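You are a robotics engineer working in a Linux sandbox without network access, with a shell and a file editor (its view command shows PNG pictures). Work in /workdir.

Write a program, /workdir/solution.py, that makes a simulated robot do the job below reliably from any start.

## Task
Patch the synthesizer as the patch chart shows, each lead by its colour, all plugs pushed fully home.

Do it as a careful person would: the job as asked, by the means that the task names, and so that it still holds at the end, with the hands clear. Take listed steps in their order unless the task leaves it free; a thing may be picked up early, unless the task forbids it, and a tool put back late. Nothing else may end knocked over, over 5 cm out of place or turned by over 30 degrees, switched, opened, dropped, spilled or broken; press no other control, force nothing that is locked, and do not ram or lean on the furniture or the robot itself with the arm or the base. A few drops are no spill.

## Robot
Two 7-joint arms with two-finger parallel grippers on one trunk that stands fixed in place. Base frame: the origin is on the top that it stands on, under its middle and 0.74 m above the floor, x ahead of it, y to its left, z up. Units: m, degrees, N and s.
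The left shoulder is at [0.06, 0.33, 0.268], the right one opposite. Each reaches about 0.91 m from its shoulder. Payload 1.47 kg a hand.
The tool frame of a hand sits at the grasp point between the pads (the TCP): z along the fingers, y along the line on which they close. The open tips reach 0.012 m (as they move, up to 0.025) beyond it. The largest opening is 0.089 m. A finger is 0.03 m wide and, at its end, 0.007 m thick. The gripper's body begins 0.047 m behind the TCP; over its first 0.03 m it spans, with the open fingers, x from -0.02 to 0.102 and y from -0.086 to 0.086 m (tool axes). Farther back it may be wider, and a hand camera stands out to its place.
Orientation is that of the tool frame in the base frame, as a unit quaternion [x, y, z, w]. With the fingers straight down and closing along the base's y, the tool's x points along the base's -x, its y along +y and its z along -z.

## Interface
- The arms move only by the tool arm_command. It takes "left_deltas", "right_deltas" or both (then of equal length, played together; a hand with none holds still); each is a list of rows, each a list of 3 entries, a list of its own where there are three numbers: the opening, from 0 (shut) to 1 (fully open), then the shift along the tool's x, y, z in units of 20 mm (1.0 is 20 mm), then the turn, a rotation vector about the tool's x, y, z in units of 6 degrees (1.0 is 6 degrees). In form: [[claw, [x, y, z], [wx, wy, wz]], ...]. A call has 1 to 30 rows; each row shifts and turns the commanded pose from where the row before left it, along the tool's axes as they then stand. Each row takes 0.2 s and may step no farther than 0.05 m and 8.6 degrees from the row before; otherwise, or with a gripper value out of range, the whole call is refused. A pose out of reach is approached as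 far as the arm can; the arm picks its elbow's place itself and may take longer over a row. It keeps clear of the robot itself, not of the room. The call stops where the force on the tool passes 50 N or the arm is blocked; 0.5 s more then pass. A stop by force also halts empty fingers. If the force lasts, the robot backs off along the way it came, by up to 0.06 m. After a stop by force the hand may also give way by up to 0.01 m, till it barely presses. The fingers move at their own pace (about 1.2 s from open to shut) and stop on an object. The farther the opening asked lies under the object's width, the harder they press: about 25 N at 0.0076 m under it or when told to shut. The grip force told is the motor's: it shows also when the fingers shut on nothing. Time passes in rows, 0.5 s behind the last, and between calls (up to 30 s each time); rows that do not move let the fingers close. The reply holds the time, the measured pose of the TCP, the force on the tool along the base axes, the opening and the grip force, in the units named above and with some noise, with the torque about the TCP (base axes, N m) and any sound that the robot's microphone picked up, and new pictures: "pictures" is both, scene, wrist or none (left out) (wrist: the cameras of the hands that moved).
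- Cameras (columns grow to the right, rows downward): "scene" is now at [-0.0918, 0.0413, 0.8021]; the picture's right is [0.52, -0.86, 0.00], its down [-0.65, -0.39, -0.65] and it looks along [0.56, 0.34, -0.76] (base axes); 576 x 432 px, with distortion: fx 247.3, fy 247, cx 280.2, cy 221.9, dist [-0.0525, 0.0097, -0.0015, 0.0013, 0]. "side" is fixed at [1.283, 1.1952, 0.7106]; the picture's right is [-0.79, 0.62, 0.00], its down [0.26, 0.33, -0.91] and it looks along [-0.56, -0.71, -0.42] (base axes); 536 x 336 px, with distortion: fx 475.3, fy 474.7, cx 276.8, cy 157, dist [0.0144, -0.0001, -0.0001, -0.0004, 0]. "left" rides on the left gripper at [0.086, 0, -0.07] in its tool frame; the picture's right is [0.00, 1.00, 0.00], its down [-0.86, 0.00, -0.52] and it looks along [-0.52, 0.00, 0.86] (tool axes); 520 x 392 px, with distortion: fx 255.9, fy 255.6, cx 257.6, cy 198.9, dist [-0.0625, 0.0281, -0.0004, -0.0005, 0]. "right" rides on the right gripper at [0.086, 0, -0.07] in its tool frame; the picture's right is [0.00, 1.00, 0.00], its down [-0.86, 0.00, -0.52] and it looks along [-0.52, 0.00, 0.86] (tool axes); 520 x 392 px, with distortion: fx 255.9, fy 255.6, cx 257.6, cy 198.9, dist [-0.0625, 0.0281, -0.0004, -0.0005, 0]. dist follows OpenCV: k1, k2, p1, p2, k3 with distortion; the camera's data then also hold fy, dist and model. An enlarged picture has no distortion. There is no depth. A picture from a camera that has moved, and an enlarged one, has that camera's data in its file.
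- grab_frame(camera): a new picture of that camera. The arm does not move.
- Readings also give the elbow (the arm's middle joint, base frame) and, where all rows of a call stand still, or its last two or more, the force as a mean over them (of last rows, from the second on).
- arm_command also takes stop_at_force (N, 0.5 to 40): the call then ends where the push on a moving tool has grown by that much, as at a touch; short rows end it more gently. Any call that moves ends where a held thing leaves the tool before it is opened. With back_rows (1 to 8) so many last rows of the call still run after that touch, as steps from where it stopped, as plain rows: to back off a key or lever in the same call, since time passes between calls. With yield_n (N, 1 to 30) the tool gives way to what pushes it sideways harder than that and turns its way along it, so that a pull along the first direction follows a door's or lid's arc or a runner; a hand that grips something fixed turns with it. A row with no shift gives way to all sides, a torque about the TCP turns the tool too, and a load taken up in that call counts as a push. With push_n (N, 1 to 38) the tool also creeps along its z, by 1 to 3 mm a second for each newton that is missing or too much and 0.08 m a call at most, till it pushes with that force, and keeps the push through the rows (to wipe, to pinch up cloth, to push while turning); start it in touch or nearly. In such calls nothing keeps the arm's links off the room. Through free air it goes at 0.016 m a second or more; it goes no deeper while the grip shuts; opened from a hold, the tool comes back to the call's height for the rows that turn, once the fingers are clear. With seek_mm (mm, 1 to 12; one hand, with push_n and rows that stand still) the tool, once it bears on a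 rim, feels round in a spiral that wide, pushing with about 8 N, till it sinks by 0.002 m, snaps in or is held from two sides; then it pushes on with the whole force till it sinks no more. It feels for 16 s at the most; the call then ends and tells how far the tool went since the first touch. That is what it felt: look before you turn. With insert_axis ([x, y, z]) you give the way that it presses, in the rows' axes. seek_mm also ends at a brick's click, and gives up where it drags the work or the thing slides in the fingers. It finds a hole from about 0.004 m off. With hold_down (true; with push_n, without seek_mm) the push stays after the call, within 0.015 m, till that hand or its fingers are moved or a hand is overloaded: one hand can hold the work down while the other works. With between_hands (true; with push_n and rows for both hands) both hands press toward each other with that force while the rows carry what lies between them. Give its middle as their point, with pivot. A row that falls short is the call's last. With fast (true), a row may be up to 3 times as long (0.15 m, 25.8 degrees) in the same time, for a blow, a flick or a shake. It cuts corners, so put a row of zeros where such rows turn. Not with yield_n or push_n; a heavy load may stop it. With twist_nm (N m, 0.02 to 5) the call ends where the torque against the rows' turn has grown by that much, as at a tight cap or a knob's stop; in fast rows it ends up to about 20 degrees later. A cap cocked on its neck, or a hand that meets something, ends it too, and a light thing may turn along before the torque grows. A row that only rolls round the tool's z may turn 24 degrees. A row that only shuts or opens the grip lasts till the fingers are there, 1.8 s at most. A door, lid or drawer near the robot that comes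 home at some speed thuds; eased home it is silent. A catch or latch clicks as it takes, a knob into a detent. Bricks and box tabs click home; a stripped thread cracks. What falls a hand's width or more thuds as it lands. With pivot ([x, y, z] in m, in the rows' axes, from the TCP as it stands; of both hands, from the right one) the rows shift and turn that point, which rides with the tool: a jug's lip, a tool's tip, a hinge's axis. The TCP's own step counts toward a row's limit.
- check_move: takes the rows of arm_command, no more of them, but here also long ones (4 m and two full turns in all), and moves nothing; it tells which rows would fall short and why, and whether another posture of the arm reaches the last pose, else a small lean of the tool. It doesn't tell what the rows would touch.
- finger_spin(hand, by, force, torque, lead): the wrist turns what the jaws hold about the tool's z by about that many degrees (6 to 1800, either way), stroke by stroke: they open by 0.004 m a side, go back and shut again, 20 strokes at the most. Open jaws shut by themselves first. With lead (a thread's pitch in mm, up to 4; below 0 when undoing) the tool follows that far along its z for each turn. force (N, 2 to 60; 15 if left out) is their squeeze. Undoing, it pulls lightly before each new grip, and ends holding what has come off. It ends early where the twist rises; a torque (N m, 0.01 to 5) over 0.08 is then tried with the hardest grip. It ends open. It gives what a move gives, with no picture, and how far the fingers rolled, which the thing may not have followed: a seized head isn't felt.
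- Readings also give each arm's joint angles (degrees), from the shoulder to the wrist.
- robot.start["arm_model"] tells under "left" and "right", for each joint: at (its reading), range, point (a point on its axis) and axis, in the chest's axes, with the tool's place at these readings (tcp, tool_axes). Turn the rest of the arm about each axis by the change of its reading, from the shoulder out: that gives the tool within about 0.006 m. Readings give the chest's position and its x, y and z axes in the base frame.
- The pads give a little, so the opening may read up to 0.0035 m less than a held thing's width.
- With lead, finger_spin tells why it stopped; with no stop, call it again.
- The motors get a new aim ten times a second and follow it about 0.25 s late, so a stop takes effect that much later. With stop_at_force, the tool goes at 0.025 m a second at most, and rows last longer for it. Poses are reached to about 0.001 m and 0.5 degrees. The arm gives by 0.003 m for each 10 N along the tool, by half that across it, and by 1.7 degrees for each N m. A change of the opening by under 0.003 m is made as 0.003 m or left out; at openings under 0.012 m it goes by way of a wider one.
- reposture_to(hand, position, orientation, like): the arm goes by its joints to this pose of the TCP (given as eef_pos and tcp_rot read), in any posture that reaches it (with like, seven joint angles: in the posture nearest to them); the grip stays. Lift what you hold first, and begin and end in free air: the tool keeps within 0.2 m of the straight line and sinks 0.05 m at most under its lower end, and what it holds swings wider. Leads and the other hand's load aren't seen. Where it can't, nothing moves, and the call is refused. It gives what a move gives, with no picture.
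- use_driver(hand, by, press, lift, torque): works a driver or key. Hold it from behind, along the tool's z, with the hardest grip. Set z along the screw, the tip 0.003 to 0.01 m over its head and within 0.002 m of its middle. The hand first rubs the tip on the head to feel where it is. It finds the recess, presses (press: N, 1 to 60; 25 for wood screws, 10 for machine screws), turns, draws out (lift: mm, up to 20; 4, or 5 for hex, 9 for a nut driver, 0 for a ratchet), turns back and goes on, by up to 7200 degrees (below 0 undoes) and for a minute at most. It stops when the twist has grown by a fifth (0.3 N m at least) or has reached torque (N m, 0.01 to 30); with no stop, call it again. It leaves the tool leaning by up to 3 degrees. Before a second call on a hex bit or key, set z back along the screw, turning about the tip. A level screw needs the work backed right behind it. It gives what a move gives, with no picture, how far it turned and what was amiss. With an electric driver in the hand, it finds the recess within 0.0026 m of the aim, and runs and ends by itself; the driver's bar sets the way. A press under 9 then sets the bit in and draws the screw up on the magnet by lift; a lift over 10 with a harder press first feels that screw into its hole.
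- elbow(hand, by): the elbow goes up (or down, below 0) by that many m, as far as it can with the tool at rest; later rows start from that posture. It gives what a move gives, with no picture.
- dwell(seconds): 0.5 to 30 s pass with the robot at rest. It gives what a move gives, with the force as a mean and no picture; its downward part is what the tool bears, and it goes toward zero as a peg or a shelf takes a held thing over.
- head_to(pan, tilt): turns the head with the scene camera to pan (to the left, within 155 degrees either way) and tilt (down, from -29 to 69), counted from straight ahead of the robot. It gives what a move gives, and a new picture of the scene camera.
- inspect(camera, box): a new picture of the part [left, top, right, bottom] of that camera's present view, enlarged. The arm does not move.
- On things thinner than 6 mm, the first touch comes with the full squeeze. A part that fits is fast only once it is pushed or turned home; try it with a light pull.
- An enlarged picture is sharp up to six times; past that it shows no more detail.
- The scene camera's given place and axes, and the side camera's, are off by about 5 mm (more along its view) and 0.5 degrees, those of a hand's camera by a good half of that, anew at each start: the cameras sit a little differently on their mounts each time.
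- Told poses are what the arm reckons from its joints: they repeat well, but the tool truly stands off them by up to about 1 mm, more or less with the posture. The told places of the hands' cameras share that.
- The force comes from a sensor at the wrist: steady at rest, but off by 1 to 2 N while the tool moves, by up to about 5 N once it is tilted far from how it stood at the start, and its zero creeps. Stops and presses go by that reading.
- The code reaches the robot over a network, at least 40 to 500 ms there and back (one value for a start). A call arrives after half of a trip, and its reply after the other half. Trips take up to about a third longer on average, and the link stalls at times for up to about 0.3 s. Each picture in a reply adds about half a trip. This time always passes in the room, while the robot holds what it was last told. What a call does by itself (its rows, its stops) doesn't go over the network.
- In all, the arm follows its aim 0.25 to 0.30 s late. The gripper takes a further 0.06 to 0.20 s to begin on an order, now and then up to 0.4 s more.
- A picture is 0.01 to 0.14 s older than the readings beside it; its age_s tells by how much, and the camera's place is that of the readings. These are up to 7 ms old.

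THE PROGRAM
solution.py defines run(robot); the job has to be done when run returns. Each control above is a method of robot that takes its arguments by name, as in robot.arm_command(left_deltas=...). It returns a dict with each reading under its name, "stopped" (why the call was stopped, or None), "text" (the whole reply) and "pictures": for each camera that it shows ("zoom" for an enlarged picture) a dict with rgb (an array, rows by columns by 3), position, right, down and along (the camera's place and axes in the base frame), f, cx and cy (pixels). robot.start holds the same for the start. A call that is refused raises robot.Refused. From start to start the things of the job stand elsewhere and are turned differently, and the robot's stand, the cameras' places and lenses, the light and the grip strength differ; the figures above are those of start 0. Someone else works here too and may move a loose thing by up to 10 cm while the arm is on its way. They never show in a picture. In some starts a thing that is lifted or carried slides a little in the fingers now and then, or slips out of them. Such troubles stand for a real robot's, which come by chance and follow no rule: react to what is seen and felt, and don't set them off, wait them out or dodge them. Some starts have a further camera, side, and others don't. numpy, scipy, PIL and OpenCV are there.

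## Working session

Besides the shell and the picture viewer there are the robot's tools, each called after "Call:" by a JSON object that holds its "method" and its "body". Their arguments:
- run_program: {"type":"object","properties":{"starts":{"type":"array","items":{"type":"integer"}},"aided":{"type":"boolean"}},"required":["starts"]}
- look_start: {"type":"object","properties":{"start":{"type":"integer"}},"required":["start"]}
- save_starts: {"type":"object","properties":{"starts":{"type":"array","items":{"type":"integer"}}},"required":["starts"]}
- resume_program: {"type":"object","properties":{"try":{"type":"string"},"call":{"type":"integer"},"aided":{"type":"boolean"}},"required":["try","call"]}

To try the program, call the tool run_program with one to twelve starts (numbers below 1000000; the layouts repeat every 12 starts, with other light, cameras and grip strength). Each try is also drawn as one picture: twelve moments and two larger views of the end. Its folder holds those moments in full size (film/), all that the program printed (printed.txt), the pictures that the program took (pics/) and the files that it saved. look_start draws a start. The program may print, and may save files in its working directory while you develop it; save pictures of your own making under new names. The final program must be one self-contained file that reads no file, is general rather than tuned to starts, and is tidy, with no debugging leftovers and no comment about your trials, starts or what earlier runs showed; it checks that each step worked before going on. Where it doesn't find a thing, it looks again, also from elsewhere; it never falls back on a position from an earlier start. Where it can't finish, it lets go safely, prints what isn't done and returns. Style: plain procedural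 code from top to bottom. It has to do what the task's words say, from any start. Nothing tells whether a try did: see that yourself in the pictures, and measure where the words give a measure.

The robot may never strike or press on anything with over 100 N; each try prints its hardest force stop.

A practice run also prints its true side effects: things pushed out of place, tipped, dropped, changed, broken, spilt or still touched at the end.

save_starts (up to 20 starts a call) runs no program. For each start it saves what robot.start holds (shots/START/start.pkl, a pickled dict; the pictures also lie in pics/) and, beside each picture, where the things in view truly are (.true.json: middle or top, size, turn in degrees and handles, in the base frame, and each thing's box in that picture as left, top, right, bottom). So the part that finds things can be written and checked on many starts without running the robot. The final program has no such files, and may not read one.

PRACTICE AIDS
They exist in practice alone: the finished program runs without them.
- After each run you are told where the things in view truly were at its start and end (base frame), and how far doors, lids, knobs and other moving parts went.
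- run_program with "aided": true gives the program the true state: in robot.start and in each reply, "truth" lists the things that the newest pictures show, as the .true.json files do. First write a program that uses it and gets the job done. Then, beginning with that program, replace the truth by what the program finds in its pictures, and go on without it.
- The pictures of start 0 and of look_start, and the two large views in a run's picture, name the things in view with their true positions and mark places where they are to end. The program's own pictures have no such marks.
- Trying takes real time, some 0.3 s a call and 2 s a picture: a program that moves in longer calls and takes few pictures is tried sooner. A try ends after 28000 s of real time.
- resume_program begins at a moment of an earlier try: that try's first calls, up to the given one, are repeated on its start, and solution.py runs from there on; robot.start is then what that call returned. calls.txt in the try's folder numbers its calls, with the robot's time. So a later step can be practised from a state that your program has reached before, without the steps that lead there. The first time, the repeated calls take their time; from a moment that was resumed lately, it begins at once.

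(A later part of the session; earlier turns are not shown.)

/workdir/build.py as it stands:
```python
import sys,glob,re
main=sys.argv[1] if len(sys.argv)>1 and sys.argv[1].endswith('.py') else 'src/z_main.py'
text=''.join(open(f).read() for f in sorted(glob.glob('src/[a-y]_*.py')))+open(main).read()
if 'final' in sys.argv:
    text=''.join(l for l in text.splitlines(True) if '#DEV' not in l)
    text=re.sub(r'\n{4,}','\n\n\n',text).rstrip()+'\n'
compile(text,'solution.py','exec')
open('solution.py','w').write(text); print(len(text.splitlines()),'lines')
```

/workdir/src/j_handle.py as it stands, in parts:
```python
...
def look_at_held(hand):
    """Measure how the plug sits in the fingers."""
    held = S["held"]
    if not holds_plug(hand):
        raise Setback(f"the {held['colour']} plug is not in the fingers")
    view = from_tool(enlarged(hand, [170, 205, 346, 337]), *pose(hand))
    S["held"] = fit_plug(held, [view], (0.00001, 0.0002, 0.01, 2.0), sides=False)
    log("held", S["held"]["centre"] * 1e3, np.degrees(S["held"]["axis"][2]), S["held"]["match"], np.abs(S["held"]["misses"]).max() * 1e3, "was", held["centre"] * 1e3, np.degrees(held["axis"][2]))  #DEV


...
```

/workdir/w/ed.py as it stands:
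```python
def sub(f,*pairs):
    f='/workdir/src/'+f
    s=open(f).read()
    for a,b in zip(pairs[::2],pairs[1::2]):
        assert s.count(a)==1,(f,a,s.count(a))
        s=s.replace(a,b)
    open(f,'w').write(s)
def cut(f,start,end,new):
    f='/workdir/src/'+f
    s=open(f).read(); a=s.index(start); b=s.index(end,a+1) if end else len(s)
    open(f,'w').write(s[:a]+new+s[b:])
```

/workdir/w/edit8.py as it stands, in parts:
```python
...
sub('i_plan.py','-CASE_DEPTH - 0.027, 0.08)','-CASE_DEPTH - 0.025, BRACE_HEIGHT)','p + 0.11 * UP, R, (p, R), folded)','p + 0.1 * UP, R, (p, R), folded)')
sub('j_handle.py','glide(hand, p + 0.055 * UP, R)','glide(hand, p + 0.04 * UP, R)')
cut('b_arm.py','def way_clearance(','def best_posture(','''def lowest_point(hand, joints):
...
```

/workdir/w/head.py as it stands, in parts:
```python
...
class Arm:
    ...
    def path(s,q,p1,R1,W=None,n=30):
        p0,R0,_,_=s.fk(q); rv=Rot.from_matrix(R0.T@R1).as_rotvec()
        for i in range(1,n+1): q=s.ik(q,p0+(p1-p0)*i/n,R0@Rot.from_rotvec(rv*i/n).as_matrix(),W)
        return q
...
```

```bash
cd /workdir && cat src/i_plan.py src/e_chart.py src/f_panel.py
```

```text
# ---------------------------------------------------------------- planning

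def tries(plug, hand=None):
    """How often a plug has been gone for in vain where it lies now."""
    return sum(colour == plug["colour"] and hand in (None, user) and np.linalg.norm(place - plug["centre"]) < 0.015
               for colour, user, place in S["tried"])


def next_lead(loose):
    """A lead that is begun; else a short and near one whose loop will cover no loose plugs."""
    def cost(colour):
        first, last = np.array(S["jacks"][colour]) * PITCH
        others = [from_panel(plug["centre"]) for name, plugs in loose.items() if name != colour for plug in plugs]
        covered = sum(first - 0.03 < along < last + 0.03 and 0.0 < out < 0.22 for along, out, _ in others)
        way = min([abs(from_panel(plug["centre"])[0] - (first + last) / 2) for plug in loose[colour]], default=1.0)
        vain = min([tries(plug) for plug in loose[colour]], default=1)
        return 10.0 * len(open_jacks(colour)) + 2.0 * covered + 5.0 * (last - first) + 2.5 * way + 4.0 * vain

    return min(loose, key=cost)


def grip_pose(plug, grip):
    """Where the tool takes a lying plug, with the cable on the camera's side and both fingertips off the table."""
    R = tool_down(heading(plug["axis"]), 0.0, grip[0])
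    return plug["centre"] - R @ [-GRIP_BACK, 0.0, GRIP_DEPTH + 0.012 * abs(R[2, 1])], R


def grip_posture(hand, plug, grip):
    """A posture well above a plug, and a little aside, from which the hand can come down on it; or None."""
    p, R = grip_pose(plug, grip)
    outward = (p - S["arms"][hand]["points"][0]) * [1.0, 1.0, 0.0]
    aside = R[:, 1] * np.sign(R[:, 1] @ outward) * np.sign(0.45 - np.linalg.norm(outward))
    return best_posture(hand, p + 0.035 * aside - 0.115 * R[:, 2], R, (p, R), folded=grip[1])


def best_grip(hand, plug):
    return next((grip for grip in GRIPS if grip_posture(hand, plug, grip) is not None), None)


def level_pose(tip, yaw, roll=0.0):
    """The tool's pose that holds its plug, or one gripped as usual, level and with the tip at a place."""
    centre, axis = np.array([-GRIP_BACK, 0.0, GRIP_DEPTH]), np.array([1.0, 0.0, 0.0])
    if S["held"]:
        centre, axis = S["held"]["centre"], S["held"]["axis"]
    R = tool_down(yaw, 0.0, roll) @ turn([0.0, np.clip(np.degrees(np.arcsin(axis[2])), -20.0, 30.0), 0.0])
    return tip - R @ (centre + PIN_TIP * axis), R


def jack_pose(jack, roll, out):
    """The tool's pose that sets a plug's tip some way out from a jack."""
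    return level_pose(on_panel(jack * PITCH, out, JACK_HEIGHT), S["panel"][1], roll)


def jack_posture(hand, jack):
    """The least roll with which a hand reaches a jack and its posture above that jack, or None."""
    for roll in -SIDE[hand] * np.array([0.0, 10.0, 18.0]):
        p, R = jack_pose(jack, roll, 0.012)
        joints = best_posture(hand, np.r_[p[:2], CARRY_HEIGHT], R, (p, R))
        if joints is not None:
            return roll, joints
    return None


def brace_posture(hand, jack):
    """A pose behind the case, as nearly behind a jack as the arms allow, and the posture above it; or None."""
    R = tool_down(S["panel"][1] - 90.0 * SIDE[hand], -35.0)
    for folded in (False, True):
        for aside in (0.0, 0.03, -0.03, 0.06, -0.06, 0.1, 0.14):
            along = np.clip(jack * PITCH + aside * SIDE[hand], 0.0, (JACKS - 1) * PITCH)
            p = on_panel(along + 0.02 * SIDE[hand], -CASE_DEPTH - 0.025, BRACE_HEIGHT)
            joints = best_posture(hand, p + 0.1 * UP, R, (p, R), folded)
            if joints is not None and route(hand, joints):
                return p, R, joints
    return None


def bend(plug, plugs):
    """To which side of a plug, along the row of jacks once it faces the panel, the rest of its lead lies."""
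    for other in plugs:
        if other is not plug:
            return float(np.sign(np.cross(plug["axis"], other["centre"] - plug["centre"])[2]))
    return 0.0


def choose_job(plugs):
    """Which hand takes which plug toward which jack, and along which way it lays the lead if that is needed."""
    jobs = []
    colour = plugs[0]["colour"]
    jacks = open_jacks(colour)
    for hand in HANDS:
        grips = [best_grip(hand, plug) for plug in plugs]
        for jack in jacks if any(grips) else []:
            reach = jack_posture(hand, jack)
            spot = choose_spot(colour, hand, jack) if len(jacks) == 2 else (0.0, None)
            for plug, grip in zip(plugs, grips):
                if grip and spot:
                    crossed = bend(plug, plugs) * (np.mean(jacks) - jack) < 0
                    cost = (3.0 * tries(plug, hand) + 2.0 * tries(plug) + min(clutter(plug["centre"], colour), 2.0)
                            + 2.0 * max(3.3 - plug["likeness"], 0.0) - SIDE[hand] * plug["centre"][1]
                            + 0.1 * abs(grip[0]) + 3.0 * grip[1] + (0.05 * abs(reach[0]) if reach else 7.0)
                            + 0.7 * crossed + spot[0])
                    jobs.append((cost, {"hand": hand, "plug": plug, "grip": grip, "jack": jack, "way": spot[1]}))
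    if not jobs:
        raise Setback(f"the {colour} plug is out of reach")
    return min(jobs, key=lambda job: job[0])[1]


def can_patch(plug, jack):
    return any(grip_posture(hand, plug, GRIPS[0]) is not None and jack_posture(hand, jack) for hand in HANDS)


def choose_spot(colour, hand, jack):
    """How good the best place is to lay a lead's second plug while the first goes to a jack, and the way; or None."""
    other, yaw = sum(S["jacks"][colour]) - jack, S["panel"][1]
    spots = []
    for along in np.arange(-0.05, JACKS * PITCH + 0.01, 0.02):
        distance = jack * PITCH - along
        for out in (0.10, 0.13):
            if 0.09 < abs(distance) < 0.27:
                crowd = sum(clutter(on_panel(along - np.sign(distance) * ahead, out, 0.0), colour)
                            for ahead in (-0.025, 0.005, 0.035))
                crossed = distance * (jack - other) < 0
                spots.append((crowd + 4.0 * abs(abs(distance) - 0.2) + 0.6 * crossed, along, out, np.sign(distance)))
    best = None
    for cost, along, out, toward in sorted(spots)[:14]:
        if best and cost > best[0]:
            break
        places = [on_panel(along + toward * onward, out - HANG_BEHIND, height) for onward, height in LAYING_WAY]
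        way = [leaning_posture(hand, place, yaw) for place in places]
        laid = {"centre": on_panel(along, out, LYING_HEIGHTS[1]), "axis": toward * level(yaw + 90.0)}
        if all(joints is not None for joints in way) and can_patch(laid, other):
            cost += 3.0 * (1.0 + forward(hand, way[0])[1][2, 2])
            log("spot", colour, hand, jack, along, out, cost)  #DEV
            if best is None or cost < best[0]:
                best = cost, way
    return best


# ---------------------------------------------------------------- colours and the chart

def purity(view, colour):
    """How strongly each pixel shows a colour, counted from the least that will do."""
    if "smooth" not in view:
        view["smooth"] = cv2.GaussianBlur(view["rgb"].astype(np.float32), (0, 0), 0.8)
        view["hue"], view["saturation"], view["value"] = cv2.split(cv2.cvtColor(view["smooth"], cv2.COLOR_RGB2HSV))
    low, high, strong, weak, least = COLOURS[colour]
    share = (view["smooth"][..., strong] - view["smooth"][..., weak]) / (view["value"] + 12.0)
    return np.where((view["hue"] - low) % 360 < high - low, share, 0) - np.float32(least)


def richness(view, colour):
    """A measure of a colour that, unlike its purity, mixes evenly along an edge."""
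    if colour not in view:
        _, _, strong, weak, least = COLOURS[colour]
        rgb = view["rgb"].astype(np.float32)
        rich = rgb[..., strong] * (1 - 0.6 * least) - rgb[..., weak]
        foreign = np.any([purity(view, other) > 0.06 for other in COLOURS if other != colour], axis=0)
        view[colour] = cv2.GaussianBlur(np.where(foreign, np.minimum(rich, 0), rich), (0, 0), 1.0)
    return view[colour]


def patches(view, mask, height, thinnest, thickest):
    """The places, at a height, in the core of each part of a mask whose half width lies in a range."""
    rows, columns = mask.shape
    corners = rays(view, [[0, 0], [columns, 0], [0, rows], [columns, rows]])
    dip = cv2.resize(np.float32(-corners[:, 2] / (corners @ view["along"])).reshape(2, 2), (256, 256))
    dip = cv2.resize(dip[64:192, 64:192], (columns, rows))
    pixel = (view["position"][2] - height) / np.maximum(dip, 0.05) / view["f"]
    thickness = cv2.distanceTransform(mask.astype(np.uint8), cv2.DIST_L2, 5) * pixel
    found = []
    for core in outlines(thickness > thinnest)[:20]:
        inside = cv2.drawContours(np.zeros(mask.shape, np.uint8), [core], -1, 1, -1)
        if thickness[inside > 0].max() < thickest:
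            found.append(at_height(view, np.argwhere(inside)[:, ::-1], height))
    return found


def chart_dots(view):
    """The colour and place of each dot on the chart's dark drawing of the panel."""
    pale = view["rgb"].min(axis=2).astype(np.float32)
    white = np.percentile(pale, 97)
    ring = np.array([level(a) * [0.016, 0.012, 0.0] for a in range(0, 360, 20)])
    dots = []
    for colour in COLOURS:
        for core in patches(view, purity(view, colour) > 0, DOT_HEIGHT, 0.003, 0.009):
            place = core.mean(axis=0)
            around = (place + ring)[None]
            if np.mean(sample(view, view["value"], around, 255) < 0.5 * white) > 0.45:
                dots.append((colour, place))
    return dots


def best_line(places, width):
    """Which places lie on the line that passes most of them, and its middle and its direction to the left."""
    lines = [np.abs(np.cross(places - a, unit(b - a))[:, 2]) < width
             for i, a in enumerate(places) for b in places[:i] if np.linalg.norm(b - a) > 0]
    chosen = max(lines, key=np.sum)
    middle = places[chosen].mean(axis=0)
    along = np.linalg.svd(places[chosen] - middle)[2][0]
    return chosen, middle, along * np.sign(along[1])


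def read_chart(view):
    """The jacks of each colour, counted from 0 at the reader's left, and where the chart stands; or None."""
    dots = chart_dots(view)
    if len(dots) < 4:
        return None
    chosen, middle, along = best_line(np.array([place for _, place in dots]), 0.004)
    out = np.cross(along, UP)
    steps = np.arange(-0.4, 0.4, 0.001)
    pale = view["rgb"].min(axis=2).astype(np.float32)
    profile = sample(view, pale, grid(middle, along, out, steps, [0.0]))
    paper = steps[morph(profile, cv2.MORPH_OPEN, 5, 1)[0] > 0.5 * np.percentile(pale, 97)]
    if not (paper < 0).any() or not (paper > 0).any():
        return None
    first, last = paper[paper < 0].max(), paper[paper > 0].min()
    middle = middle + along * (first + last) / 2
    pitch = (last - first) / (JACKS + 2 * CHART_MARGIN)
    chart = {}
    for (colour, place), on_line in zip(dots, chosen):
        number = (place - middle) @ along / pitch + (JACKS - 1) / 2
        if on_line and -0.5 < number < JACKS - 0.5:
            if abs(number - round(number)) > 0.3:
                return None
            chart.setdefault(colour, set()).add(int(round(number)))
    if set(chart) != set(COLOURS) or any(len(jacks) != 2 for jacks in chart.values()):
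        return None
    top = middle - along * CHART_WIDTH / 2 + out * CHART_TOP[0] + UP * CHART_TOP[1]
    log("chart", last - first, top, [round(float((p - middle) @ along / pitch + 6.5), 2) for (_, p), c in zip(dots, chosen) if c])  #DEV
    return ({colour: sorted(jacks) for colour, jacks in chart.items()},
            (top, along * CHART_WIDTH, out * CHART_SLOPE[0] + UP * CHART_SLOPE[1]))


# ---------------------------------------------------------------- finding the synthesizer

def on_panel(along, out, height, panel=None):
    """A place given from the first jack along the row, out from the panel and up from the table."""
    origin, yaw = panel or S["panel"]
    return origin + along * level(yaw + 90.0) + out * level(yaw) + height * UP


def from_panel(place):
    origin, yaw = S["panel"]
    return (place - origin) @ np.array([level(yaw + 90.0), level(yaw), UP]).T


def row_ends(panel):
    return on_panel(np.array([[0.0], [(JACKS - 1) * PITCH]]), 0.0, 0.0, panel)[:, :2]


def find_case(view):
    """The panel's place and yaw from the two rows of pale knobs on top of the case, or None."""
    cell, count = PITCH / 17, 620
    steps = (np.arange(count) - count / 2) * cell
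    centre = np.array([0.42, 0.0, KNOB_HEIGHT])
    places = grid(centre, level(90.0), level(0.0), steps, steps)
    pale = sample(view, view["rgb"].min(axis=2).astype(np.float32), places, 255)
    bright = cv2.GaussianBlur(sample(view, view["rgb"].max(axis=2).astype(np.float32), places, 255), (0, 0), 1.0)
    ring = np.zeros((19, 19), np.float32)
    cv2.circle(ring, (9, 9), 8, 1.0, 2)
    around = cv2.filter2D(bright, -1, ring / ring.sum())
    knobs = np.clip(cv2.GaussianBlur(pale, (0, 0), 1.6) / (around + 12.0) - 1.0, 0.0, 0.5).astype(np.float32)
    gap = round((KNOB_ROWS[0] - KNOB_ROWS[1]) / cell)
    best = (0.0,)
    for yaw in np.arange(-45.0, 45.1, 1.0):
        turned = cv2.warpAffine(knobs, cv2.getRotationMatrix2D((count / 2, count / 2), -yaw, 1.0), (count, count))
        pairs = turned[gap:] + turned[:-gap]
        score = sum(pairs[:, 17 * k:count - 17 * (JACKS - 1 - k)] for k in range(JACKS))
        out, along = np.unravel_index(np.argmax(score), score.shape)
        if score[out, along] > best[0]:
            rivals = score[out, max(along - 19, 0):along + 20].copy()
            rivals[max(min(along, 19) - 8, 0):min(along, 19) + 9] = 0.0
            best = (score[out, along], rivals.max(), yaw, steps[along], steps[out] - KNOB_ROWS[1])
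    log("case", np.array(best))  #DEV
    if best[0] < 4.0 or best[0] - best[1] < 0.2:
        return None
    return on_panel(best[3], best[4], -KNOB_HEIGHT, (centre, best[2])), float(best[2])


def nut_picture(cell):
    """What the pale nut round a jack's dark hole looks like."""
    half = round(0.009 / cell)
    along, up = np.meshgrid(*[np.arange(-half, half + 1) * cell] * 2)
    radius = np.hypot(along, up)
    return cv2.GaussianBlur(np.float32((radius > 0.0039) & (radius < 0.0064)), (0, 0), 0.0005 / cell)


def jack_sightings(view, panel):
    """The number and pixel of each empty jack that a view shows near where it is expected."""
    cell = 0.0003
    nut = nut_picture(cell)
    steps = np.arange(-80, 81) * cell
    image = grey(view)
    rows, columns = image.shape
    found = {}
    for jack in range(-1, JACKS + 1):
        expected = on_panel(jack * PITCH, 0.0, JACK_HEIGHT, panel)
        pixel = project(view, expected)
        if jack not in S["home"] and 0 < pixel[0] < columns and 0 < pixel[1] < rows:
            places = grid(expected, level(panel[1] + 90.0), UP, steps, steps)
            match = cv2.matchTemplate(sample(view, image, places), nut, cv2.TM_CCOEFF_NORMED)
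            _, likeness, _, (column, line) = cv2.minMaxLoc(match)
            if likeness > 0.72:
                found[jack] = project(view, places[line + len(nut) // 2, column + len(nut) // 2])
    return found


def fit_panel(view, panel, doubt, fewest=1):
    """The panel's place and yaw from the jacks in a view and an earlier guess, good to some doubt; or None."""
    found = jack_sightings(view, panel)
    if len(found) < fewest:
        return None
    jacks, pixels = np.array(list(found)), np.array(list(found.values()))
    pixel = np.linalg.norm(on_panel(jacks.mean() * PITCH, 0.0, JACK_HEIGHT, panel) - view["position"]) / view["f"]

    def misses(guess):
        places = on_panel(jacks[:, None] * PITCH, 0.0, JACK_HEIGHT, (guess[:3], guess[3]))
        return (project(view, places) - pixels) * pixel

    def cost(guess):
        moved = row_ends((guess[:3], guess[3])) - row_ends(panel)
        return np.r_[misses(guess).ravel() / 0.0003, moved.ravel() / doubt, guess[2] / (doubt / 3)]

    fitted = np.r_[panel[0], panel[1]]
    for loss in ("soft_l1", "cauchy"):
        fitted = least_squares(cost, fitted, loss=loss, x_scale=[0.001, 0.001, 0.001, 0.3]).x
    good = np.linalg.norm(misses(fitted), axis=1) < 0.001
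    log("panel", fitted, [(int(j), *np.round(m * 1e3, 1).tolist()) for j, m in zip(jacks, misses(fitted))])  #DEV
    if good.sum() < max(fewest, 0.5 * len(found)) or abs(fitted[2]) > 0.009:
        return None
    miscount = int(JACKS in jacks[good]) - int(-1 in jacks[good]) if good.sum() > 3 else 0
    return fitted[:3] + miscount * PITCH * level(fitted[3] + 90.0), float(fitted[3])
```

```bash
cd /workdir && python3 - <<'E'
import sys
sys.path.insert(0,'w')
from ed import sub,cut
sub('j_handle.py','(0.00001, 0.0002, 0.01, 2.0)','(0.001, 0.0002, 0.01, 2.0)')
E
python3 build.py && cp solution.py w/sol_021.py
```

```text
1570 lines
```

Call:
{"method": "run_program", "body": {"starts": [109,115,117,119,128,132], "aided": true}}

```text
start 109: the program ran to its end; ended at 1240 s after 1122 calls; force stops 0; side effects: none; picture: runs/021_start109/film.png
truly, at the start (base frame, m): red patch lead middle [0.369, 0.52, 0.003]; red patch plug middle [0.444, 0.437, 0.007], turned 4.0 degrees; red patch plug middle [0.414, 0.417, 0.007], turned -138.0 degrees; yellow patch lead middle [0.613, -0.108, 0.015]; yellow patch plug middle [0.64, -0.217, 0.019], turned -4.0 degrees; yellow patch plug middle [0.604, -0.22, 0.019], turned -164.0 degrees; blue patch lead middle [0.588, 0.212, 0.015]; blue patch plug middle [0.615, 0.102, 0.019], turned -11.0 degrees; blue patch plug middle [0.579, 0.099, 0.019], turned -142.0 degrees; green patch lead middle [0.513, 0.206, 0.015]; green patch plug middle [0.54, 0.096, 0.019], turned -9.0 degrees; green patch plug middle [0.504, 0.093, 0.019], turned -157.0 degrees; orange patch lead middle [0.188, 0.472, 0.003]; orange patch plug middle [0.236, 0.371, 0.007], turned 8.0 degrees; orange patch plug middle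 [0.202, 0.361, 0.007], turned -152.0 degrees; purple patch lead middle [0.538, -0.114, 0.015]
truly, at the end (base frame, m): red patch lead middle [0.562, -0.164, 0.03]; red patch plug middle [0.46, -0.216, 0.048], turned 95.0 degrees; red patch plug middle [0.454, -0.148, 0.048], turned 91.0 degrees; yellow patch lead middle [0.534, -0.056, 0.036]; yellow patch plug middle [0.458, -0.182, 0.048], turned 100.0 degrees; yellow patch plug middle [0.438, 0.055, 0.048], turned -87.0 degrees; blue patch lead middle [0.558, -0.084, 0.029]; blue patch plug middle [0.452, -0.114, 0.048], turned 96.0 degrees; blue patch plug middle [0.449, -0.08, 0.048], turned -97.0 degrees; green patch lead middle [0.551, -0.012, 0.03]; green patch plug middle [0.446, -0.046, 0.048], turned 97.0 degrees; green patch plug middle [0.441, 0.021, 0.048], turned -86.0 degrees; orange patch lead middle [0.543, 0.061, 0.036]; orange patch plug middle [0.444, -0.012, 0.048], turned -86.0 degrees; orange patch plug middle [0.433, 0.123, 0.048], turned -88.0 degrees; purple patch lead middle [0.53, 0.117, 0.033]
All leads are patched and every plug is home.

start 115: the program ran to its end; ended at 2149 s after 1801 calls; force stops 0; side effects: none; picture: runs/021_start115/film.png
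truly, at the start (base frame, m): red patch lead middle [0.416, 0.591, 0.005]; red patch plug middle [0.433, 0.479, 0.007], turned -180.0 degrees; red patch plug middle [0.399, 0.481, 0.007], turned 177.0 degrees; yellow patch lead middle [0.609, -0.14, 0.015]; yellow patch plug middle [0.627, -0.251, 0.019], turned -8.0 degrees; yellow patch plug middle [0.591, -0.251, 0.019], turned -169.0 degrees; blue patch lead middle [0.611, 0.18, 0.015]; blue patch plug middle [0.628, 0.069, 0.019], turned -15.0 degrees; blue patch plug middle [0.592, 0.069, 0.019], turned -147.0 degrees; green patch lead middle [0.536, 0.18, 0.015]; green patch plug middle [0.553, 0.069, 0.019], turned -14.0 degrees; green patch plug middle [0.517, 0.069, 0.019], turned -161.0 degrees; orange patch lead middle [0.369, 0.511, 0.003]; orange patch plug middle [0.349, 0.401, 0.007], turned -32.0 degrees; orange patch plug middle [0.314, 0.412, 0.007], turned -61.0 degrees; purple patch lead middle [0.534, -0.14, 0.015]
truly, at the end (base frame, m): red patch lead middle [0.564, -0.145, 0.04]; red patch plug middle [0.673, -0.231, 0.008], turned -118.0 degrees; red patch plug middle [0.448, -0.167, 0.048], turned -88.0 degrees; yellow patch lead middle [0.534, -0.082, 0.036]; yellow patch plug middle [0.447, -0.201, 0.048], turned -91.0 degrees; yellow patch plug middle [0.449, 0.037, 0.048], turned -92.0 degrees; blue patch lead middle [0.555, -0.122, 0.03]; blue patch plug middle [0.448, -0.133, 0.048], turned -140.0 degrees; blue patch plug middle [0.448, -0.099, 0.048], turned -91.0 degrees; green patch lead middle [0.546, -0.032, 0.03]; green patch plug middle [0.448, -0.065, 0.048], turned 131.0 degrees; green patch plug middle [0.448, 0.003, 0.048], turned -90.0 degrees; orange patch lead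 middle [0.555, 0.035, 0.041]; orange patch plug middle [0.448, -0.031, 0.048], turned 62.0 degrees; orange patch plug middle [0.449, 0.105, 0.048], turned -90.0 degrees; purple patch lead middle [0.541, 0.089, 0.034]
Not done: no red plug is in jack 1.

start 117: the program ran to its end; ended at 1555 s after 1123 calls; force stops 0; side effects: none; picture: runs/021_start117/film.png
truly, at the start (base frame, m): red patch lead middle [0.482, 0.686, 0.003]; red patch plug middle [0.49, 0.574, 0.007], turned -33.0 degrees; red patch plug middle [0.454, 0.577, 0.007], turned -177.0 degrees; yellow patch lead middle [0.617, -0.014, 0.015]; yellow patch plug middle [0.631, -0.126, 0.019], turned -10.0 degrees; yellow patch plug middle [0.595, -0.124, 0.019], turned -171.0 degrees; blue patch lead middle [0.63, 0.306, 0.015]; blue patch plug middle [0.644, 0.194, 0.019], turned -18.0 degrees; blue patch plug middle [0.608, 0.196, 0.019], turned -149.0 degrees; green patch lead middle [0.555, 0.309, 0.015]; green patch plug middle [0.569, 0.197, 0.019], turned -16.0 degrees; green patch plug middle [0.533, 0.199, 0.019], turned -163.0 degrees; orange patch lead middle [0.25, 0.605, 0.003]; orange patch plug middle [0.261, 0.493, 0.007], turned -12.0 degrees; orange patch plug middle [0.225, 0.495, 0.007], turned -171.0 degrees; purple patch lead middle [0.542, -0.011, 0.015]
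truly, at the end (base frame, m): red patch lead middle [0.56, -0.061, 0.03]; red patch plug middle [0.452, -0.103, 0.048], turned 89.0 degrees; red patch plug middle [0.455, -0.035, 0.048], turned 85.0 degrees; yellow patch lead middle [0.544, 0.045, 0.035]; yellow patch plug middle [0.454, -0.069, 0.048], turned 92.0 degrees; yellow patch plug middle [0.463, 0.169, 0.048], turned -97.0 degrees; blue patch lead middle [0.565, 0.016, 0.028]; blue patch plug middle [0.456, -0.001, 0.048], turned 90.0 degrees; blue patch plug middle [0.458, 0.033, 0.048], turned -100.0 degrees; green patch lead middle [0.555, 0.098, 0.032]; green patch plug middle [0.459, 0.067, 0.048], turned 123.0 degrees; green patch plug middle [0.462, 0.135, 0.048], turned -96.0 degrees; orange patch lead middle [0.567, 0.165, 0.032]; orange patch plug middle [0.46, 0.101, 0.048], turned 92.0 degrees; orange patch plug middle [0.465, 0.237, 0.048], turned -94.0 degrees; purple patch lead middle [0.572, 0.222, 0.029]
All leads are patched and every plug is home.

start 119: the program ran to its end; ended at 1778 s after 1135 calls; force stops 0; side effects: none; picture: runs/021_start119/film.png
truly, at the start (base frame, m): red patch lead middle [0.45, 0.545, 0.003]; red patch plug middle [0.467, 0.434, 0.007], turned -29.0 degrees; red patch plug middle [0.431, 0.435, 0.007], turned -172.0 degrees; yellow patch lead middle [0.612, -0.136, 0.015]; yellow patch plug middle [0.63, -0.247, 0.019], turned -8.0 degrees; yellow patch plug middle [0.594, -0.247, 0.019], turned -169.0 degrees; blue patch lead middle [0.613, 0.185, 0.015]; blue patch plug middle [0.631, 0.073, 0.019], turned -15.0 degrees; blue patch plug middle [0.595, 0.073, 0.019], turned -146.0 degrees; green patch lead middle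 [0.538, 0.185, 0.015]; green patch plug middle [0.556, 0.073, 0.019], turned -14.0 degrees; green patch plug middle [0.52, 0.074, 0.019], turned -161.0 degrees; orange patch lead middle [0.204, 0.523, 0.003]; orange patch plug middle [0.272, 0.433, 0.007], turned 19.0 degrees; orange patch plug middle [0.24, 0.417, 0.007], turned -140.0 degrees; purple patch lead middle [0.537, -0.136, 0.015]
truly, at the end (base frame, m): red patch lead middle [0.556, -0.186, 0.03]; red patch plug middle [0.45, -0.231, 0.048], turned 91.0 degrees; red patch plug middle [0.45, -0.163, 0.048], turned 76.0 degrees; yellow patch lead middle [0.537, -0.078, 0.036]; yellow patch plug middle [0.45, -0.197, 0.048], turned 93.0 degrees; yellow patch plug middle [0.451, 0.041, 0.048], turned -93.0 degrees; blue patch lead middle [0.558, -0.109, 0.029]; blue patch plug middle [0.45, -0.129, 0.048], turned 126.0 degrees; blue patch plug middle [0.451, -0.095, 0.048], turned -92.0 degrees; green patch lead middle [0.558, -0.034, 0.029]; green patch plug middle [0.45, -0.061, 0.048], turned -122.0 degrees; green patch plug middle [0.45, 0.007, 0.048], turned -91.0 degrees; orange patch lead middle [0.557, 0.041, 0.04]; orange patch plug middle [0.45, -0.027, 0.048], turned -89.0 degrees; orange patch plug middle [0.451, 0.109, 0.048], turned -90.0 degrees; purple patch lead middle [0.54, 0.094, 0.034]
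All leads are patched and every plug is home.

start 128: the program ran to its end; ended at 1223 s after 1140 calls; force stops 0; side effects: none; picture: runs/021_start128/film.png
truly, at the start (base frame, m): red patch lead middle [0.465, 0.664, 0.003]; red patch plug middle [0.444, 0.554, 0.007], turned -49.0 degrees; red patch plug middle [0.411, 0.566, 0.007], turned 169.0 degrees; yellow patch lead middle [0.593, 0.001, 0.015]; yellow patch plug middle [0.612, -0.109, 0.019], turned -8.0 degrees; yellow patch plug middle [0.576, -0.11, 0.019], turned -168.0 degrees; blue patch lead middle [0.593, 0.322, 0.015]; blue patch plug middle [0.611, 0.211, 0.019], turned -15.0 degrees; blue patch plug middle [0.575, 0.21, 0.019], turned -146.0 degrees; green patch lead middle [0.518, 0.321, 0.015]; green patch plug middle [0.536, 0.21, 0.019], turned -14.0 degrees; green patch plug middle [0.5, 0.21, 0.019], turned -161.0 degrees; orange patch lead middle [0.283, 0.603, 0.003]; orange patch plug middle [0.278, 0.491, 0.007], turned -21.0 degrees; orange patch plug middle [0.243, 0.498, 0.007], turned -180.0 degrees; purple patch lead middle [0.518, 0.001, 0.015]
truly, at the end (base frame, m): red patch lead middle [0.539, -0.046, 0.031]; red patch plug middle [0.433, -0.094, 0.048], turned 92.0 degrees; red patch plug middle [0.432, -0.026, 0.048], turned 89.0 degrees; yellow patch lead middle [0.518, 0.059, 0.035]; yellow patch plug middle [0.432, -0.06, 0.048], turned 93.0 degrees; yellow patch plug middle [0.432, 0.178, 0.048], turned -95.0 degrees; blue patch lead middle [0.54, 0.026, 0.027]; blue patch plug middle [0.432, 0.008, 0.048], turned 98.0 degrees; blue patch plug middle [0.432, 0.042, 0.048], turned 100.0 degrees; green patch lead middle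 [0.54, 0.108, 0.028]; green patch plug middle [0.432, 0.076, 0.048], turned 92.0 degrees; green patch plug middle [0.432, 0.144, 0.048], turned -93.0 degrees; orange patch lead middle [0.537, 0.176, 0.035]; orange patch plug middle [0.432, 0.11, 0.048], turned 91.0 degrees; orange patch plug middle [0.432, 0.246, 0.048], turned -91.0 degrees; purple patch lead middle [0.528, 0.239, 0.032]
All leads are patched and every plug is home.

start 132: the program ran to its end; ended at 1488 s after 1128 calls; force stops 0; side effects: none; picture: runs/021_start132/film.png
truly, at the start (base frame, m): red patch lead middle [0.441, 0.655, 0.003]; red patch plug middle [0.497, 0.558, 0.007], turned -8.0 degrees; red patch plug middle [0.464, 0.545, 0.007], turned -150.0 degrees; yellow patch lead middle [0.617, -0.027, 0.015]; yellow patch plug middle [0.638, -0.137, 0.019], turned -7.0 degrees; yellow patch plug middle [0.602, -0.138, 0.019], turned -167.0 degrees; blue patch lead middle [0.612, 0.293, 0.015]; blue patch plug middle [0.632, 0.183, 0.019], turned -14.0 degrees; blue patch plug middle [0.596, 0.182, 0.019], turned -145.0 degrees; green patch lead middle [0.536, 0.292, 0.015]; green patch plug middle [0.557, 0.181, 0.019], turned -13.0 degrees; green patch plug middle [0.521, 0.18, 0.019], turned -160.0 degrees; orange patch lead middle [0.2, 0.58, 0.003]; orange patch plug middle [0.239, 0.475, 0.007], turned 2.0 degrees; orange patch plug middle [0.204, 0.468, 0.007], turned -157.0 degrees; purple patch lead middle [0.542, -0.028, 0.015]
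truly, at the end (base frame, m): red patch lead middle [0.557, -0.067, 0.041]; red patch plug middle [0.458, -0.125, 0.048], turned 91.0 degrees; red patch plug middle [0.457, -0.057, 0.048], turned 87.0 degrees; yellow patch lead middle [0.542, 0.03, 0.038]; yellow patch plug middle [0.457, -0.091, 0.048], turned 93.0 degrees; yellow patch plug middle [0.453, 0.146, 0.048], turned -90.0 degrees; blue patch lead middle [0.564, 0.001, 0.029]; blue patch plug middle [0.456, -0.024, 0.048], turned -91.0 degrees; blue patch plug middle [0.455, 0.011, 0.048], turned -90.0 degrees; green patch lead middle [0.562, 0.072, 0.029]; green patch plug middle [0.455, 0.044, 0.048], turned -166.0 degrees; green patch plug middle [0.453, 0.112, 0.048], turned -90.0 degrees; orange patch lead middle [0.557, 0.148, 0.03]; orange patch plug middle [0.454, 0.079, 0.048], turned -90.0 degrees; orange patch plug middle [0.451, 0.214, 0.048], turned -90.0 degrees; purple patch lead middle [0.551, 0.212, 0.028]
All leads are patched and every plug is home.
```

```bash
cd /workdir && grep -nE "JOB|SETBACK|HOLE|PUSHED|SHOULDER|SYNTH|loose red|left the tool" runs/021_start115/log.txt | cut -c1-260 | tail -70
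```

```text
2160:1175.3 loose red [(0.009, 0.21, 137, 3.4)]
2161:1175.3 JOB red right 0 (0.0, False) 0.0 [0.6527, -0.2252, 0.013] None
2177:1191.4 SHOULDER [0.3089, 0.2995, 8.5629] [0.0, 0.1, 0.3]
2182:1196.3 SHOULDER [0.3089, 0.6995, 8.4629] [-0.2, 0.2, 0.1]
2187:1201.1 SHOULDER [0.3089, -0.0005, 8.6629] [-0.1, 0.1, 0.3]
2192:1205.7 SHOULDER [0.2089, 0.6995, 8.5629] [-0.3, -0.1, 0.2]
2196:1209.2 SETBACK the fingers do not get down to the red plug
2209:1216.1 loose red [(0.009, 0.21, 137, 3.4)]
2278:1281.9 JOB red right 0 (0.0, False) -1.0 [0.6621, -0.2254, 0.013] None
2293:1293.5 SHOULDER [0.1379, 0.3481, 8.3085] [-0.4, -0.3, 0.2]
2298:1298.1 SHOULDER [0.0379, -0.0519, 8.4085] [0.1, -0.2, -0.1]
2303:1303.0 SHOULDER [-0.0621, 0.5481, 8.3085] [-0.1, -0.1, 0.0]
2308:1307.6 SHOULDER [0.3379, 0.1481, 8.4085] [-0.3, -0.2, 0.0]
2312:1310.8 SETBACK the fingers do not get down to the red plug
2325:1317.8 loose red [(0.009, 0.21, 137, 3.4)]
2394:1384.8 JOB red right 0 (0.0, False) 0.0 [0.6622, -0.2251, 0.013] None
2409:1396.5 SHOULDER [0.4995, -0.1395, 8.3438] [-0.4, -0.5, 0.1]
2414:1401.1 SHOULDER [0.6995, -0.4395, 8.3438] [-0.4, -0.4, 0.0]
2419:1405.6 SHOULDER [0.4995, -0.2395, 8.4438] [-0.3, -0.4, -0.1]
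2424:1410.4 SHOULDER [-0.4005, 0.4605, 8.7438] [-0.3, -0.4, -0.1]
2428:1413.7 SETBACK the fingers do not get down to the red plug
2441:1420.4 loose red [(0.009, 0.21, 137, 3.4)]
2510:1483.8 JOB red right 0 (0.0, False) 0.0 [0.6623, -0.2252, 0.013] None
2527:1497.1 SHOULDER [-0.1194, 0.5432, 8.2195] [-0.5, -0.2, 0.3]
2532:1501.7 SHOULDER [0.1806, -0.0568, 8.4195] [-0.2, -0.5, 0.1]
2537:1506.5 SHOULDER [-0.1194, -0.2568, 8.4195] [-0.4, -0.2, 0.3]
2542:1511.2 SHOULDER [-0.1194, 0.2432, 8.5195] [-0.4, -0.2, 0.1]
2546:1514.6 SETBACK the fingers do not get down to the red plug
2559:1521.3 loose red [(0.009, 0.21, 137, 3.4)]
2628:1587.9 JOB red right 0 (0.0, False) -1.0 [0.6621, -0.2255, 0.013] None
2644:1600.7 SHOULDER [-0.3739, -1.3111, 8.5088] [-0.1, -0.3, 0.1]
2649:1605.3 SHOULDER [0.1261, -0.0111, 8.4088] [-0.1, -0.5, 0.2]
2654:1610.2 SHOULDER [0.0261, 0.4889, 8.4088] [0.0, -0.5, -0.2]
2659:1615.0 SHOULDER [0.7261, 0.1889, 8.6088] [-0.1, -0.5, -0.2]
2663:1619.0 SETBACK the fingers do not get down to the red plug
2676:1626.5 loose red [(0.009, 0.21, 137, 3.4)]
2745:1693.1 JOB red right 0 (0.0, False) 0.0 [0.6624, -0.2252, 0.013] None
2761:1706.3 SHOULDER [-0.0232, -0.0561, 8.6646] [-0.3, -0.9, 0.4]
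2766:1710.9 SHOULDER [0.2768, -1.0561, 8.7646] [0.0, -0.8, 0.0]
2771:1715.4 SHOULDER [-0.3232, 0.4439, 8.5646] [-0.2, -0.8, 0.2]
2776:1720.0 SHOULDER [0.0768, 0.7439, 8.8646] [-0.4, -0.8, 0.4]
2780:1723.3 SETBACK the fingers do not get down to the red plug
2793:1731.1 loose red [(0.009, 0.21, 137, 3.4)]
2862:1799.3 JOB red right 0 (0.0, False) 0.0 [0.6619, -0.2255, 0.013] None
2877:1811.0 SHOULDER [-0.1543, 0.024, 8.456] [-0.2, -0.8, 0.4]
2882:1815.6 SHOULDER [-0.0543, 0.124, 8.556] [-0.2, -0.9, 0.3]
2887:1820.2 SHOULDER [-0.1543, 0.524, 8.756] [-0.3, -0.9, 0.2]
2892:1824.8 SHOULDER [0.2457, 0.624, 8.656] [-0.2, -1.0, 0.6]
2896:1828.4 SETBACK the fingers do not get down to the red plug
2909:1835.2 loose red [(0.009, 0.21, 137, 3.4)]
2978:1899.2 JOB red right 0 (0.0, False) 0.0 [0.6622, -0.2254, 0.013] None
2994:1911.7 SHOULDER [-0.2293, -0.1626, 8.2947] [-0.5, -1.3, 0.6]
2999:1916.6 SHOULDER [0.9707, -0.4626, 8.2947] [-0.4, -1.1, 0.2]
3004:1921.2 SHOULDER [0.6707, -0.1626, 8.2947] [0.2, -1.2, 0.2]
3009:1925.9 SHOULDER [0.7707, -0.2626, 8.5947] [-0.2, -1.3, 0.3]
3013:1929.5 SETBACK the fingers do not get down to the red plug
3026:1936.6 loose red [(0.009, 0.21, 137, 3.4)]
3095:2005.3 JOB red right 0 (0.0, False) 0.0 [0.6621, -0.2253, 0.013] None
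3111:2019.0 SHOULDER [0.3735, -0.2287, 8.3085] [-0.6, -0.8, 0.4]
3116:2023.7 SHOULDER [0.2735, -0.4287, 8.6085] [-0.3, -0.9, 0.2]
3121:2028.3 SHOULDER [0.2735, 0.0713, 8.4085] [-0.1, -0.9, 0.0]
3126:2033.1 SHOULDER [-0.7265, -0.0287, 8.5085] [-0.1, -1.1, 0.4]
3130:2036.4 SETBACK the fingers do not get down to the red plug
3143:2043.9 loose red [(0.009, 0.21, 137, 3.4)]
3212:2110.7 JOB red right 0 (0.0, False) 0.0 [0.662, -0.2257, 0.013] None
3227:2123.2 SHOULDER [0.4787, -1.2762, 8.3466] [-0.9, -0.6, 0.7]
3232:2127.8 SHOULDER [-0.1213, 0.0238, 8.4466] [-0.8, -0.4, 0.5]
3237:2132.7 SHOULDER [0.0787, 0.3238, 8.4466] [-0.7, -0.8, 0.6]
3242:2138.2 SHOULDER [0.4787, -0.1762, 8.5466] [-0.7, -0.6, 0.6]
3246:2141.8 SETBACK the fingers do not get down to the red plug
```

View /workdir/runs/021_start115/film.png

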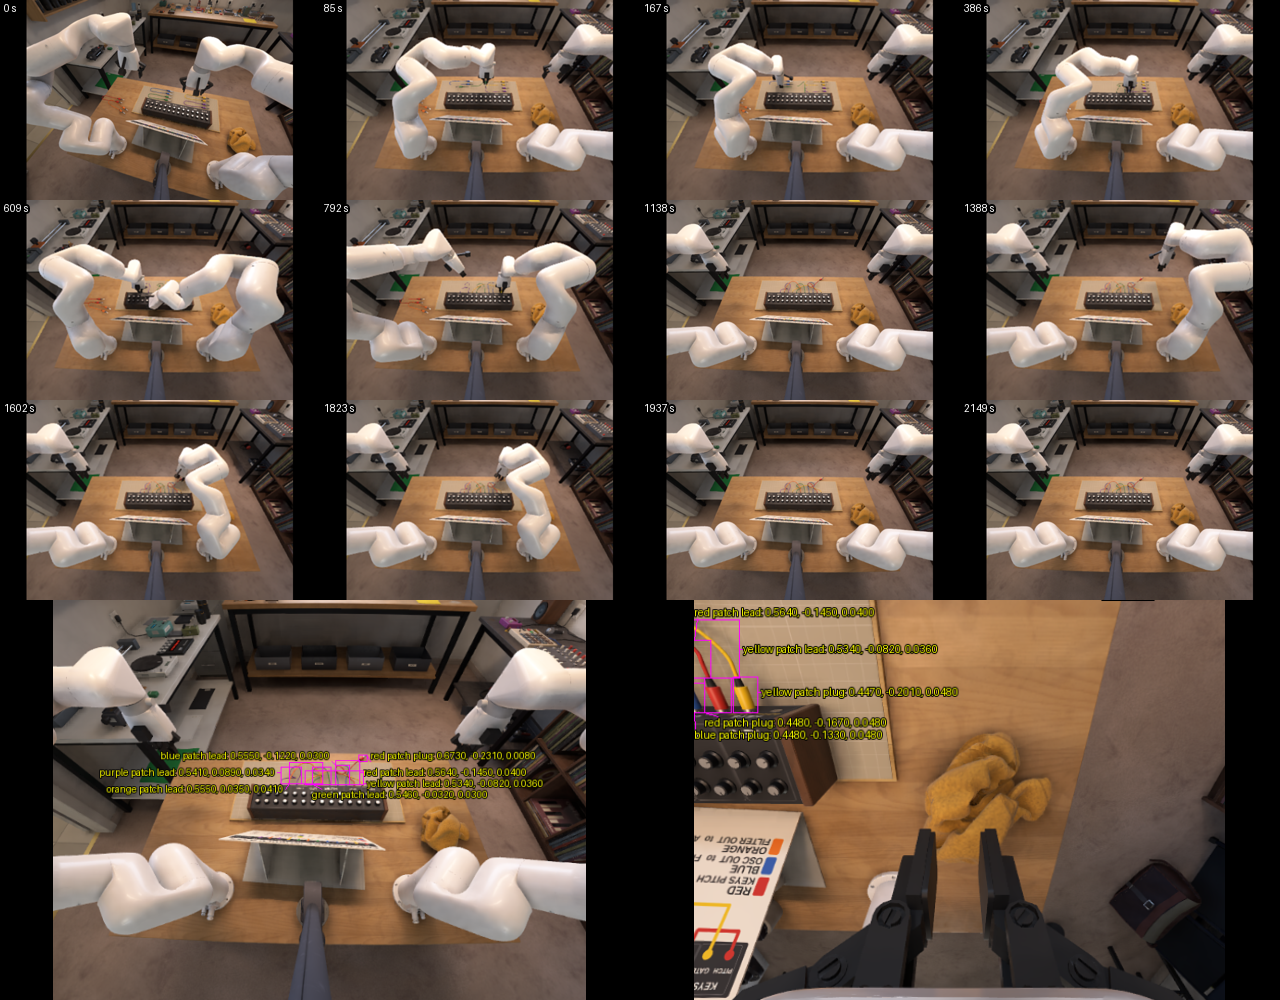

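```bash
cd /workdir && grep -nE "JOB|SETBACK|HOLE|PUSHED|SYNTH|loose red|left the tool|spot red" runs/021_start115/log.txt | cut -c1-220 | head -60 | tail -28; sed -n 2161,2198p runs/021_start115/log.txt | cut -c1-250
```

```text
1560: 833.8 loose red [(0.728, -0.044, 92, 3.5), (0.726, -0.01, 92, 3.5)]
1564: 833.8 JOB orange left 6 (0.0, False) 1.0 [0.353, 0.4149, 0.013] [0.5, 0.068, 0.44]
1627: 890.8 HOLE 6 left -0.0 0.0 depth 7.5228 0.7987 [-0.5607, 0.3586]
1698: 919.2 PUSHED True 0.0136 10.2997
1732: 939.4 loose red [(0.725, -0.013, 92, 3.5), (0.725, -0.044, 90, 3.5)]
1734: 939.4 JOB orange left 10 (0.0, False) 0.0 [0.5754, 0.192, 0.013] None
1787: 980.4 HOLE 10 left -0.0 0.0 depth 7.6365 0.201 [-0.1482, 0.3663]
1884:1014.0 PUSHED True -0.1989 18.3022
1921:1030.2 loose red [(0.726, -0.014, 93, 3.5), (0.726, -0.045, 92, 3.5)]
1922:1030.2 spot red left 0 0.09 0.1 15.8896
1923:1030.2 spot red left 2 -0.05 0.13 1.8344
1924:1030.2 spot red left 2 -0.05 0.1 1.2685
1925:1030.2 spot red left 2 -0.03 0.13 1.3384
1926:1030.2 spot red left 2 -0.03 0.1 1.6825
1927:1030.2 JOB red left 2 (0.0, False) -1.0 [0.4002, 0.4914, 0.013] [-0.1, 0.038, 0.44]
1993:1092.4 HOLE 2 left -0.0 0.0 depth 7.0783 0.5997 [-0.0639, 0.4173]
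2077:1120.9 PUSHED True 0.1459 12.7031
2112:1137.4 loose red [(0.009, 0.21, 138, 3.4)]
2113:1137.4 JOB red right 0 (0.0, False) 0.0 [0.6527, -0.2252, 0.013] None
2147:1168.5 SETBACK the fingers do not get down to the red plug
2160:1175.3 loose red [(0.009, 0.21, 137, 3.4)]
2161:1175.3 JOB red right 0 (0.0, False) 0.0 [0.6527, -0.2252, 0.013] None
2196:1209.2 SETBACK the fingers do not get down to the red plug
2209:1216.1 loose red [(0.009, 0.21, 137, 3.4)]
2278:1281.9 JOB red right 0 (0.0, False) -1.0 [0.6621, -0.2254, 0.013] None
2312:1310.8 SETBACK the fingers do not get down to the red plug
2325:1317.8 loose red [(0.009, 0.21, 137, 3.4)]
2394:1384.8 JOB red right 0 (0.0, False) 0.0 [0.6622, -0.2251, 0.013] None
1175.3 JOB red right 0 (0.0, False) 0.0 [0.6527, -0.2252, 0.013] None
1175.3 route right 0.014 0
1179.0    #1044 rep R [0.4883, -0.3879, 0.2873] [45, -11, -49, 114, -7, 75, -46] F [-0.5, -0.2, -0.3] 0.0209  
1181.0    #1045 rep R [0.5623, -0.3128, 0.2385] [47, 10, -49, 106, 9, 69, -95] F [-0.4, -0.2, -0.3] 0.0209  
1182.8    #1046 rep R [0.6258, -0.247, 0.1481] [50, 34, -51, 97, 29, 62, -147] F [-0.2, 0.0, -0.4] 0.0209  
1183.8    #1047 arm R [0.6248, -0.2469, 0.1478] [50, 34, -51, 98, 29, 62, -147] F [-0.2, 0.0, -0.3] 0.0267  
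1183.8    #1048 grab_frame right pic 199
1183.8    #1049 inspect right pic 200
1185.9    #1050 arm R [0.6578, -0.2175, 0.0844] [44, 45, -44, 89, 35, 60, -150] F [0.0, 0.0, -0.3] 0.0267  
1185.9    #1051 grab_frame right pic 201
1185.9    #1052 inspect right pic 202
1185.9 aim [0.6646, -0.2223, 0.0083] 136.2262 pitch 7.8895 1.0 
1185.9 rest [0.6645, -0.2222, 0.0086] 136.266 pitch 7.8009 1.0
1188.6    #1053 arm R [0.6608, -0.2184, 0.0521] [43, 48, -43, 89, 37, 57, -147] F [0.0, 0.0, -0.3] 0.0267  
1189.4    #1054 arm R [0.6607, -0.2185, 0.0533] [43, 48, -43, 89, 37, 57, -147] F [-0.2, 0.1, -0.2] 0.0267  
1191.4    #1055 arm R [0.6608, -0.2181, 0.0372] [42, 49, -41, 89, 37, 55, -147] F [0.0, 0.1, 0.3] 0.0267 stopped in row 7 (right hand): the force on the tool changed by as much as was asked; the commanded pose now lies on the row's line, as far along
1191.4 SHOULDER [0.3089, 0.2995, 8.5629] [0.0, 0.1, 0.3]
1192.8    #1056 arm R [0.6608, -0.2181, 0.0371] [42, 49, -41, 90, 37, 55, -147] F [-0.2, 0.1, -0.2] 0.042  
1193.8    #1057 arm R [0.6602, -0.2182, 0.0432] [42, 48, -41, 90, 37, 55, -147] F [0.0, 0.1, -0.4] 0.042  
1195.0    #1058 arm R [0.6601, -0.2182, 0.0431] [42, 48, -41, 90, 37, 55, -147] F [-0.1, 0.1, -0.4] 0.0209  
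1196.3    #1059 arm R [0.6608, -0.2177, 0.0371] [42, 49, -41, 90, 37, 55, -147] F [-0.2, 0.2, 0.1] 0.0211 stopped in row 4 (right hand): the force on the tool changed by as much as was asked; the commanded pose now lies on the row's line, as far alon
1196.3 SHOULDER [0.3089, 0.6995, 8.4629] [-0.2, 0.2, 0.1]
1197.6    #1060 arm R [0.6608, -0.2177, 0.0371] [42, 49, -41, 90, 37, 55, -147] F [0.0, 0.1, -0.1] 0.042  
1198.4    #1061 arm R [0.6601, -0.2178, 0.0426] [42, 48, -41, 90, 36, 55, -146] F [0.1, 0.1, -0.6] 0.042  
1199.6    #1062 arm R [0.6603, -0.218, 0.0427] [42, 48, -41, 90, 36, 55, -147] F [0.2, 0.3, -0.6] 0.0211  
1201.1    #1063 arm R [0.6608, -0.2184, 0.0373] [41, 49, -40, 90, 37, 55, -147] F [-0.1, 0.1, 0.3] 0.0211 stopped in row 4 (right hand): the force on the tool changed by as much as was asked; the commanded pose now lies on the row's line, as far alon
1201.1 SHOULDER [0.3089, -0.0005, 8.6629] [-0.1, 0.1, 0.3]
1202.3    #1064 arm R [0.6608, -0.2184, 0.0372] [41, 49, -40, 90, 37, 55, -147] F [0.3, 0.2, -0.4] 0.042  
1203.1    #1065 arm R [0.6604, -0.2188, 0.0427] [42, 48, -41, 90, 36, 55, -146] F [0.1, 0.2, -0.6] 0.042  
1204.3    #1066 arm R [0.6604, -0.2188, 0.0427] [42, 48, -41, 90, 36, 55, -146] F [0.1, 0.2, -0.6] 0.0211  
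1205.7    #1067 arm R [0.6607, -0.2177, 0.0372] [41, 49, -40, 90, 36, 55, -146] F [-0.3, -0.1, 0.2] 0.0211 stopped in row 4 (right hand): the force on the tool changed by as much as was asked; the commanded pose now lies on the row's line, as far alo
1205.7 SHOULDER [0.2089, 0.6995, 8.5629] [-0.3, -0.1, 0.2]
1207.2    #1068 arm R [0.6608, -0.2177, 0.0372] [41, 49, -40, 90, 36, 54, -146] F [0.0, 0.1, -0.3] 0.042  
1208.0    #1069 arm R [0.6606, -0.2176, 0.043] [41, 48, -40, 90, 36, 55, -146] F [-0.1, 0.1, -0.4] 0.042  
1209.2    #1070 arm R [0.6605, -0.2176, 0.043] [41, 48, -40, 90, 36, 55, -146] F [-0.2, 0.2, -0.4] 0.0211  
1209.2 SETBACK the fingers do not get down to the red plug
1210.8    #1071 arm R [0.66, -0.2184, 0.17] [44, 38, -46, 84, 28, 69, -142] F [0.0, 0.2, -0.5] 0.0211  
1210.8 route right 0.0508 0
```

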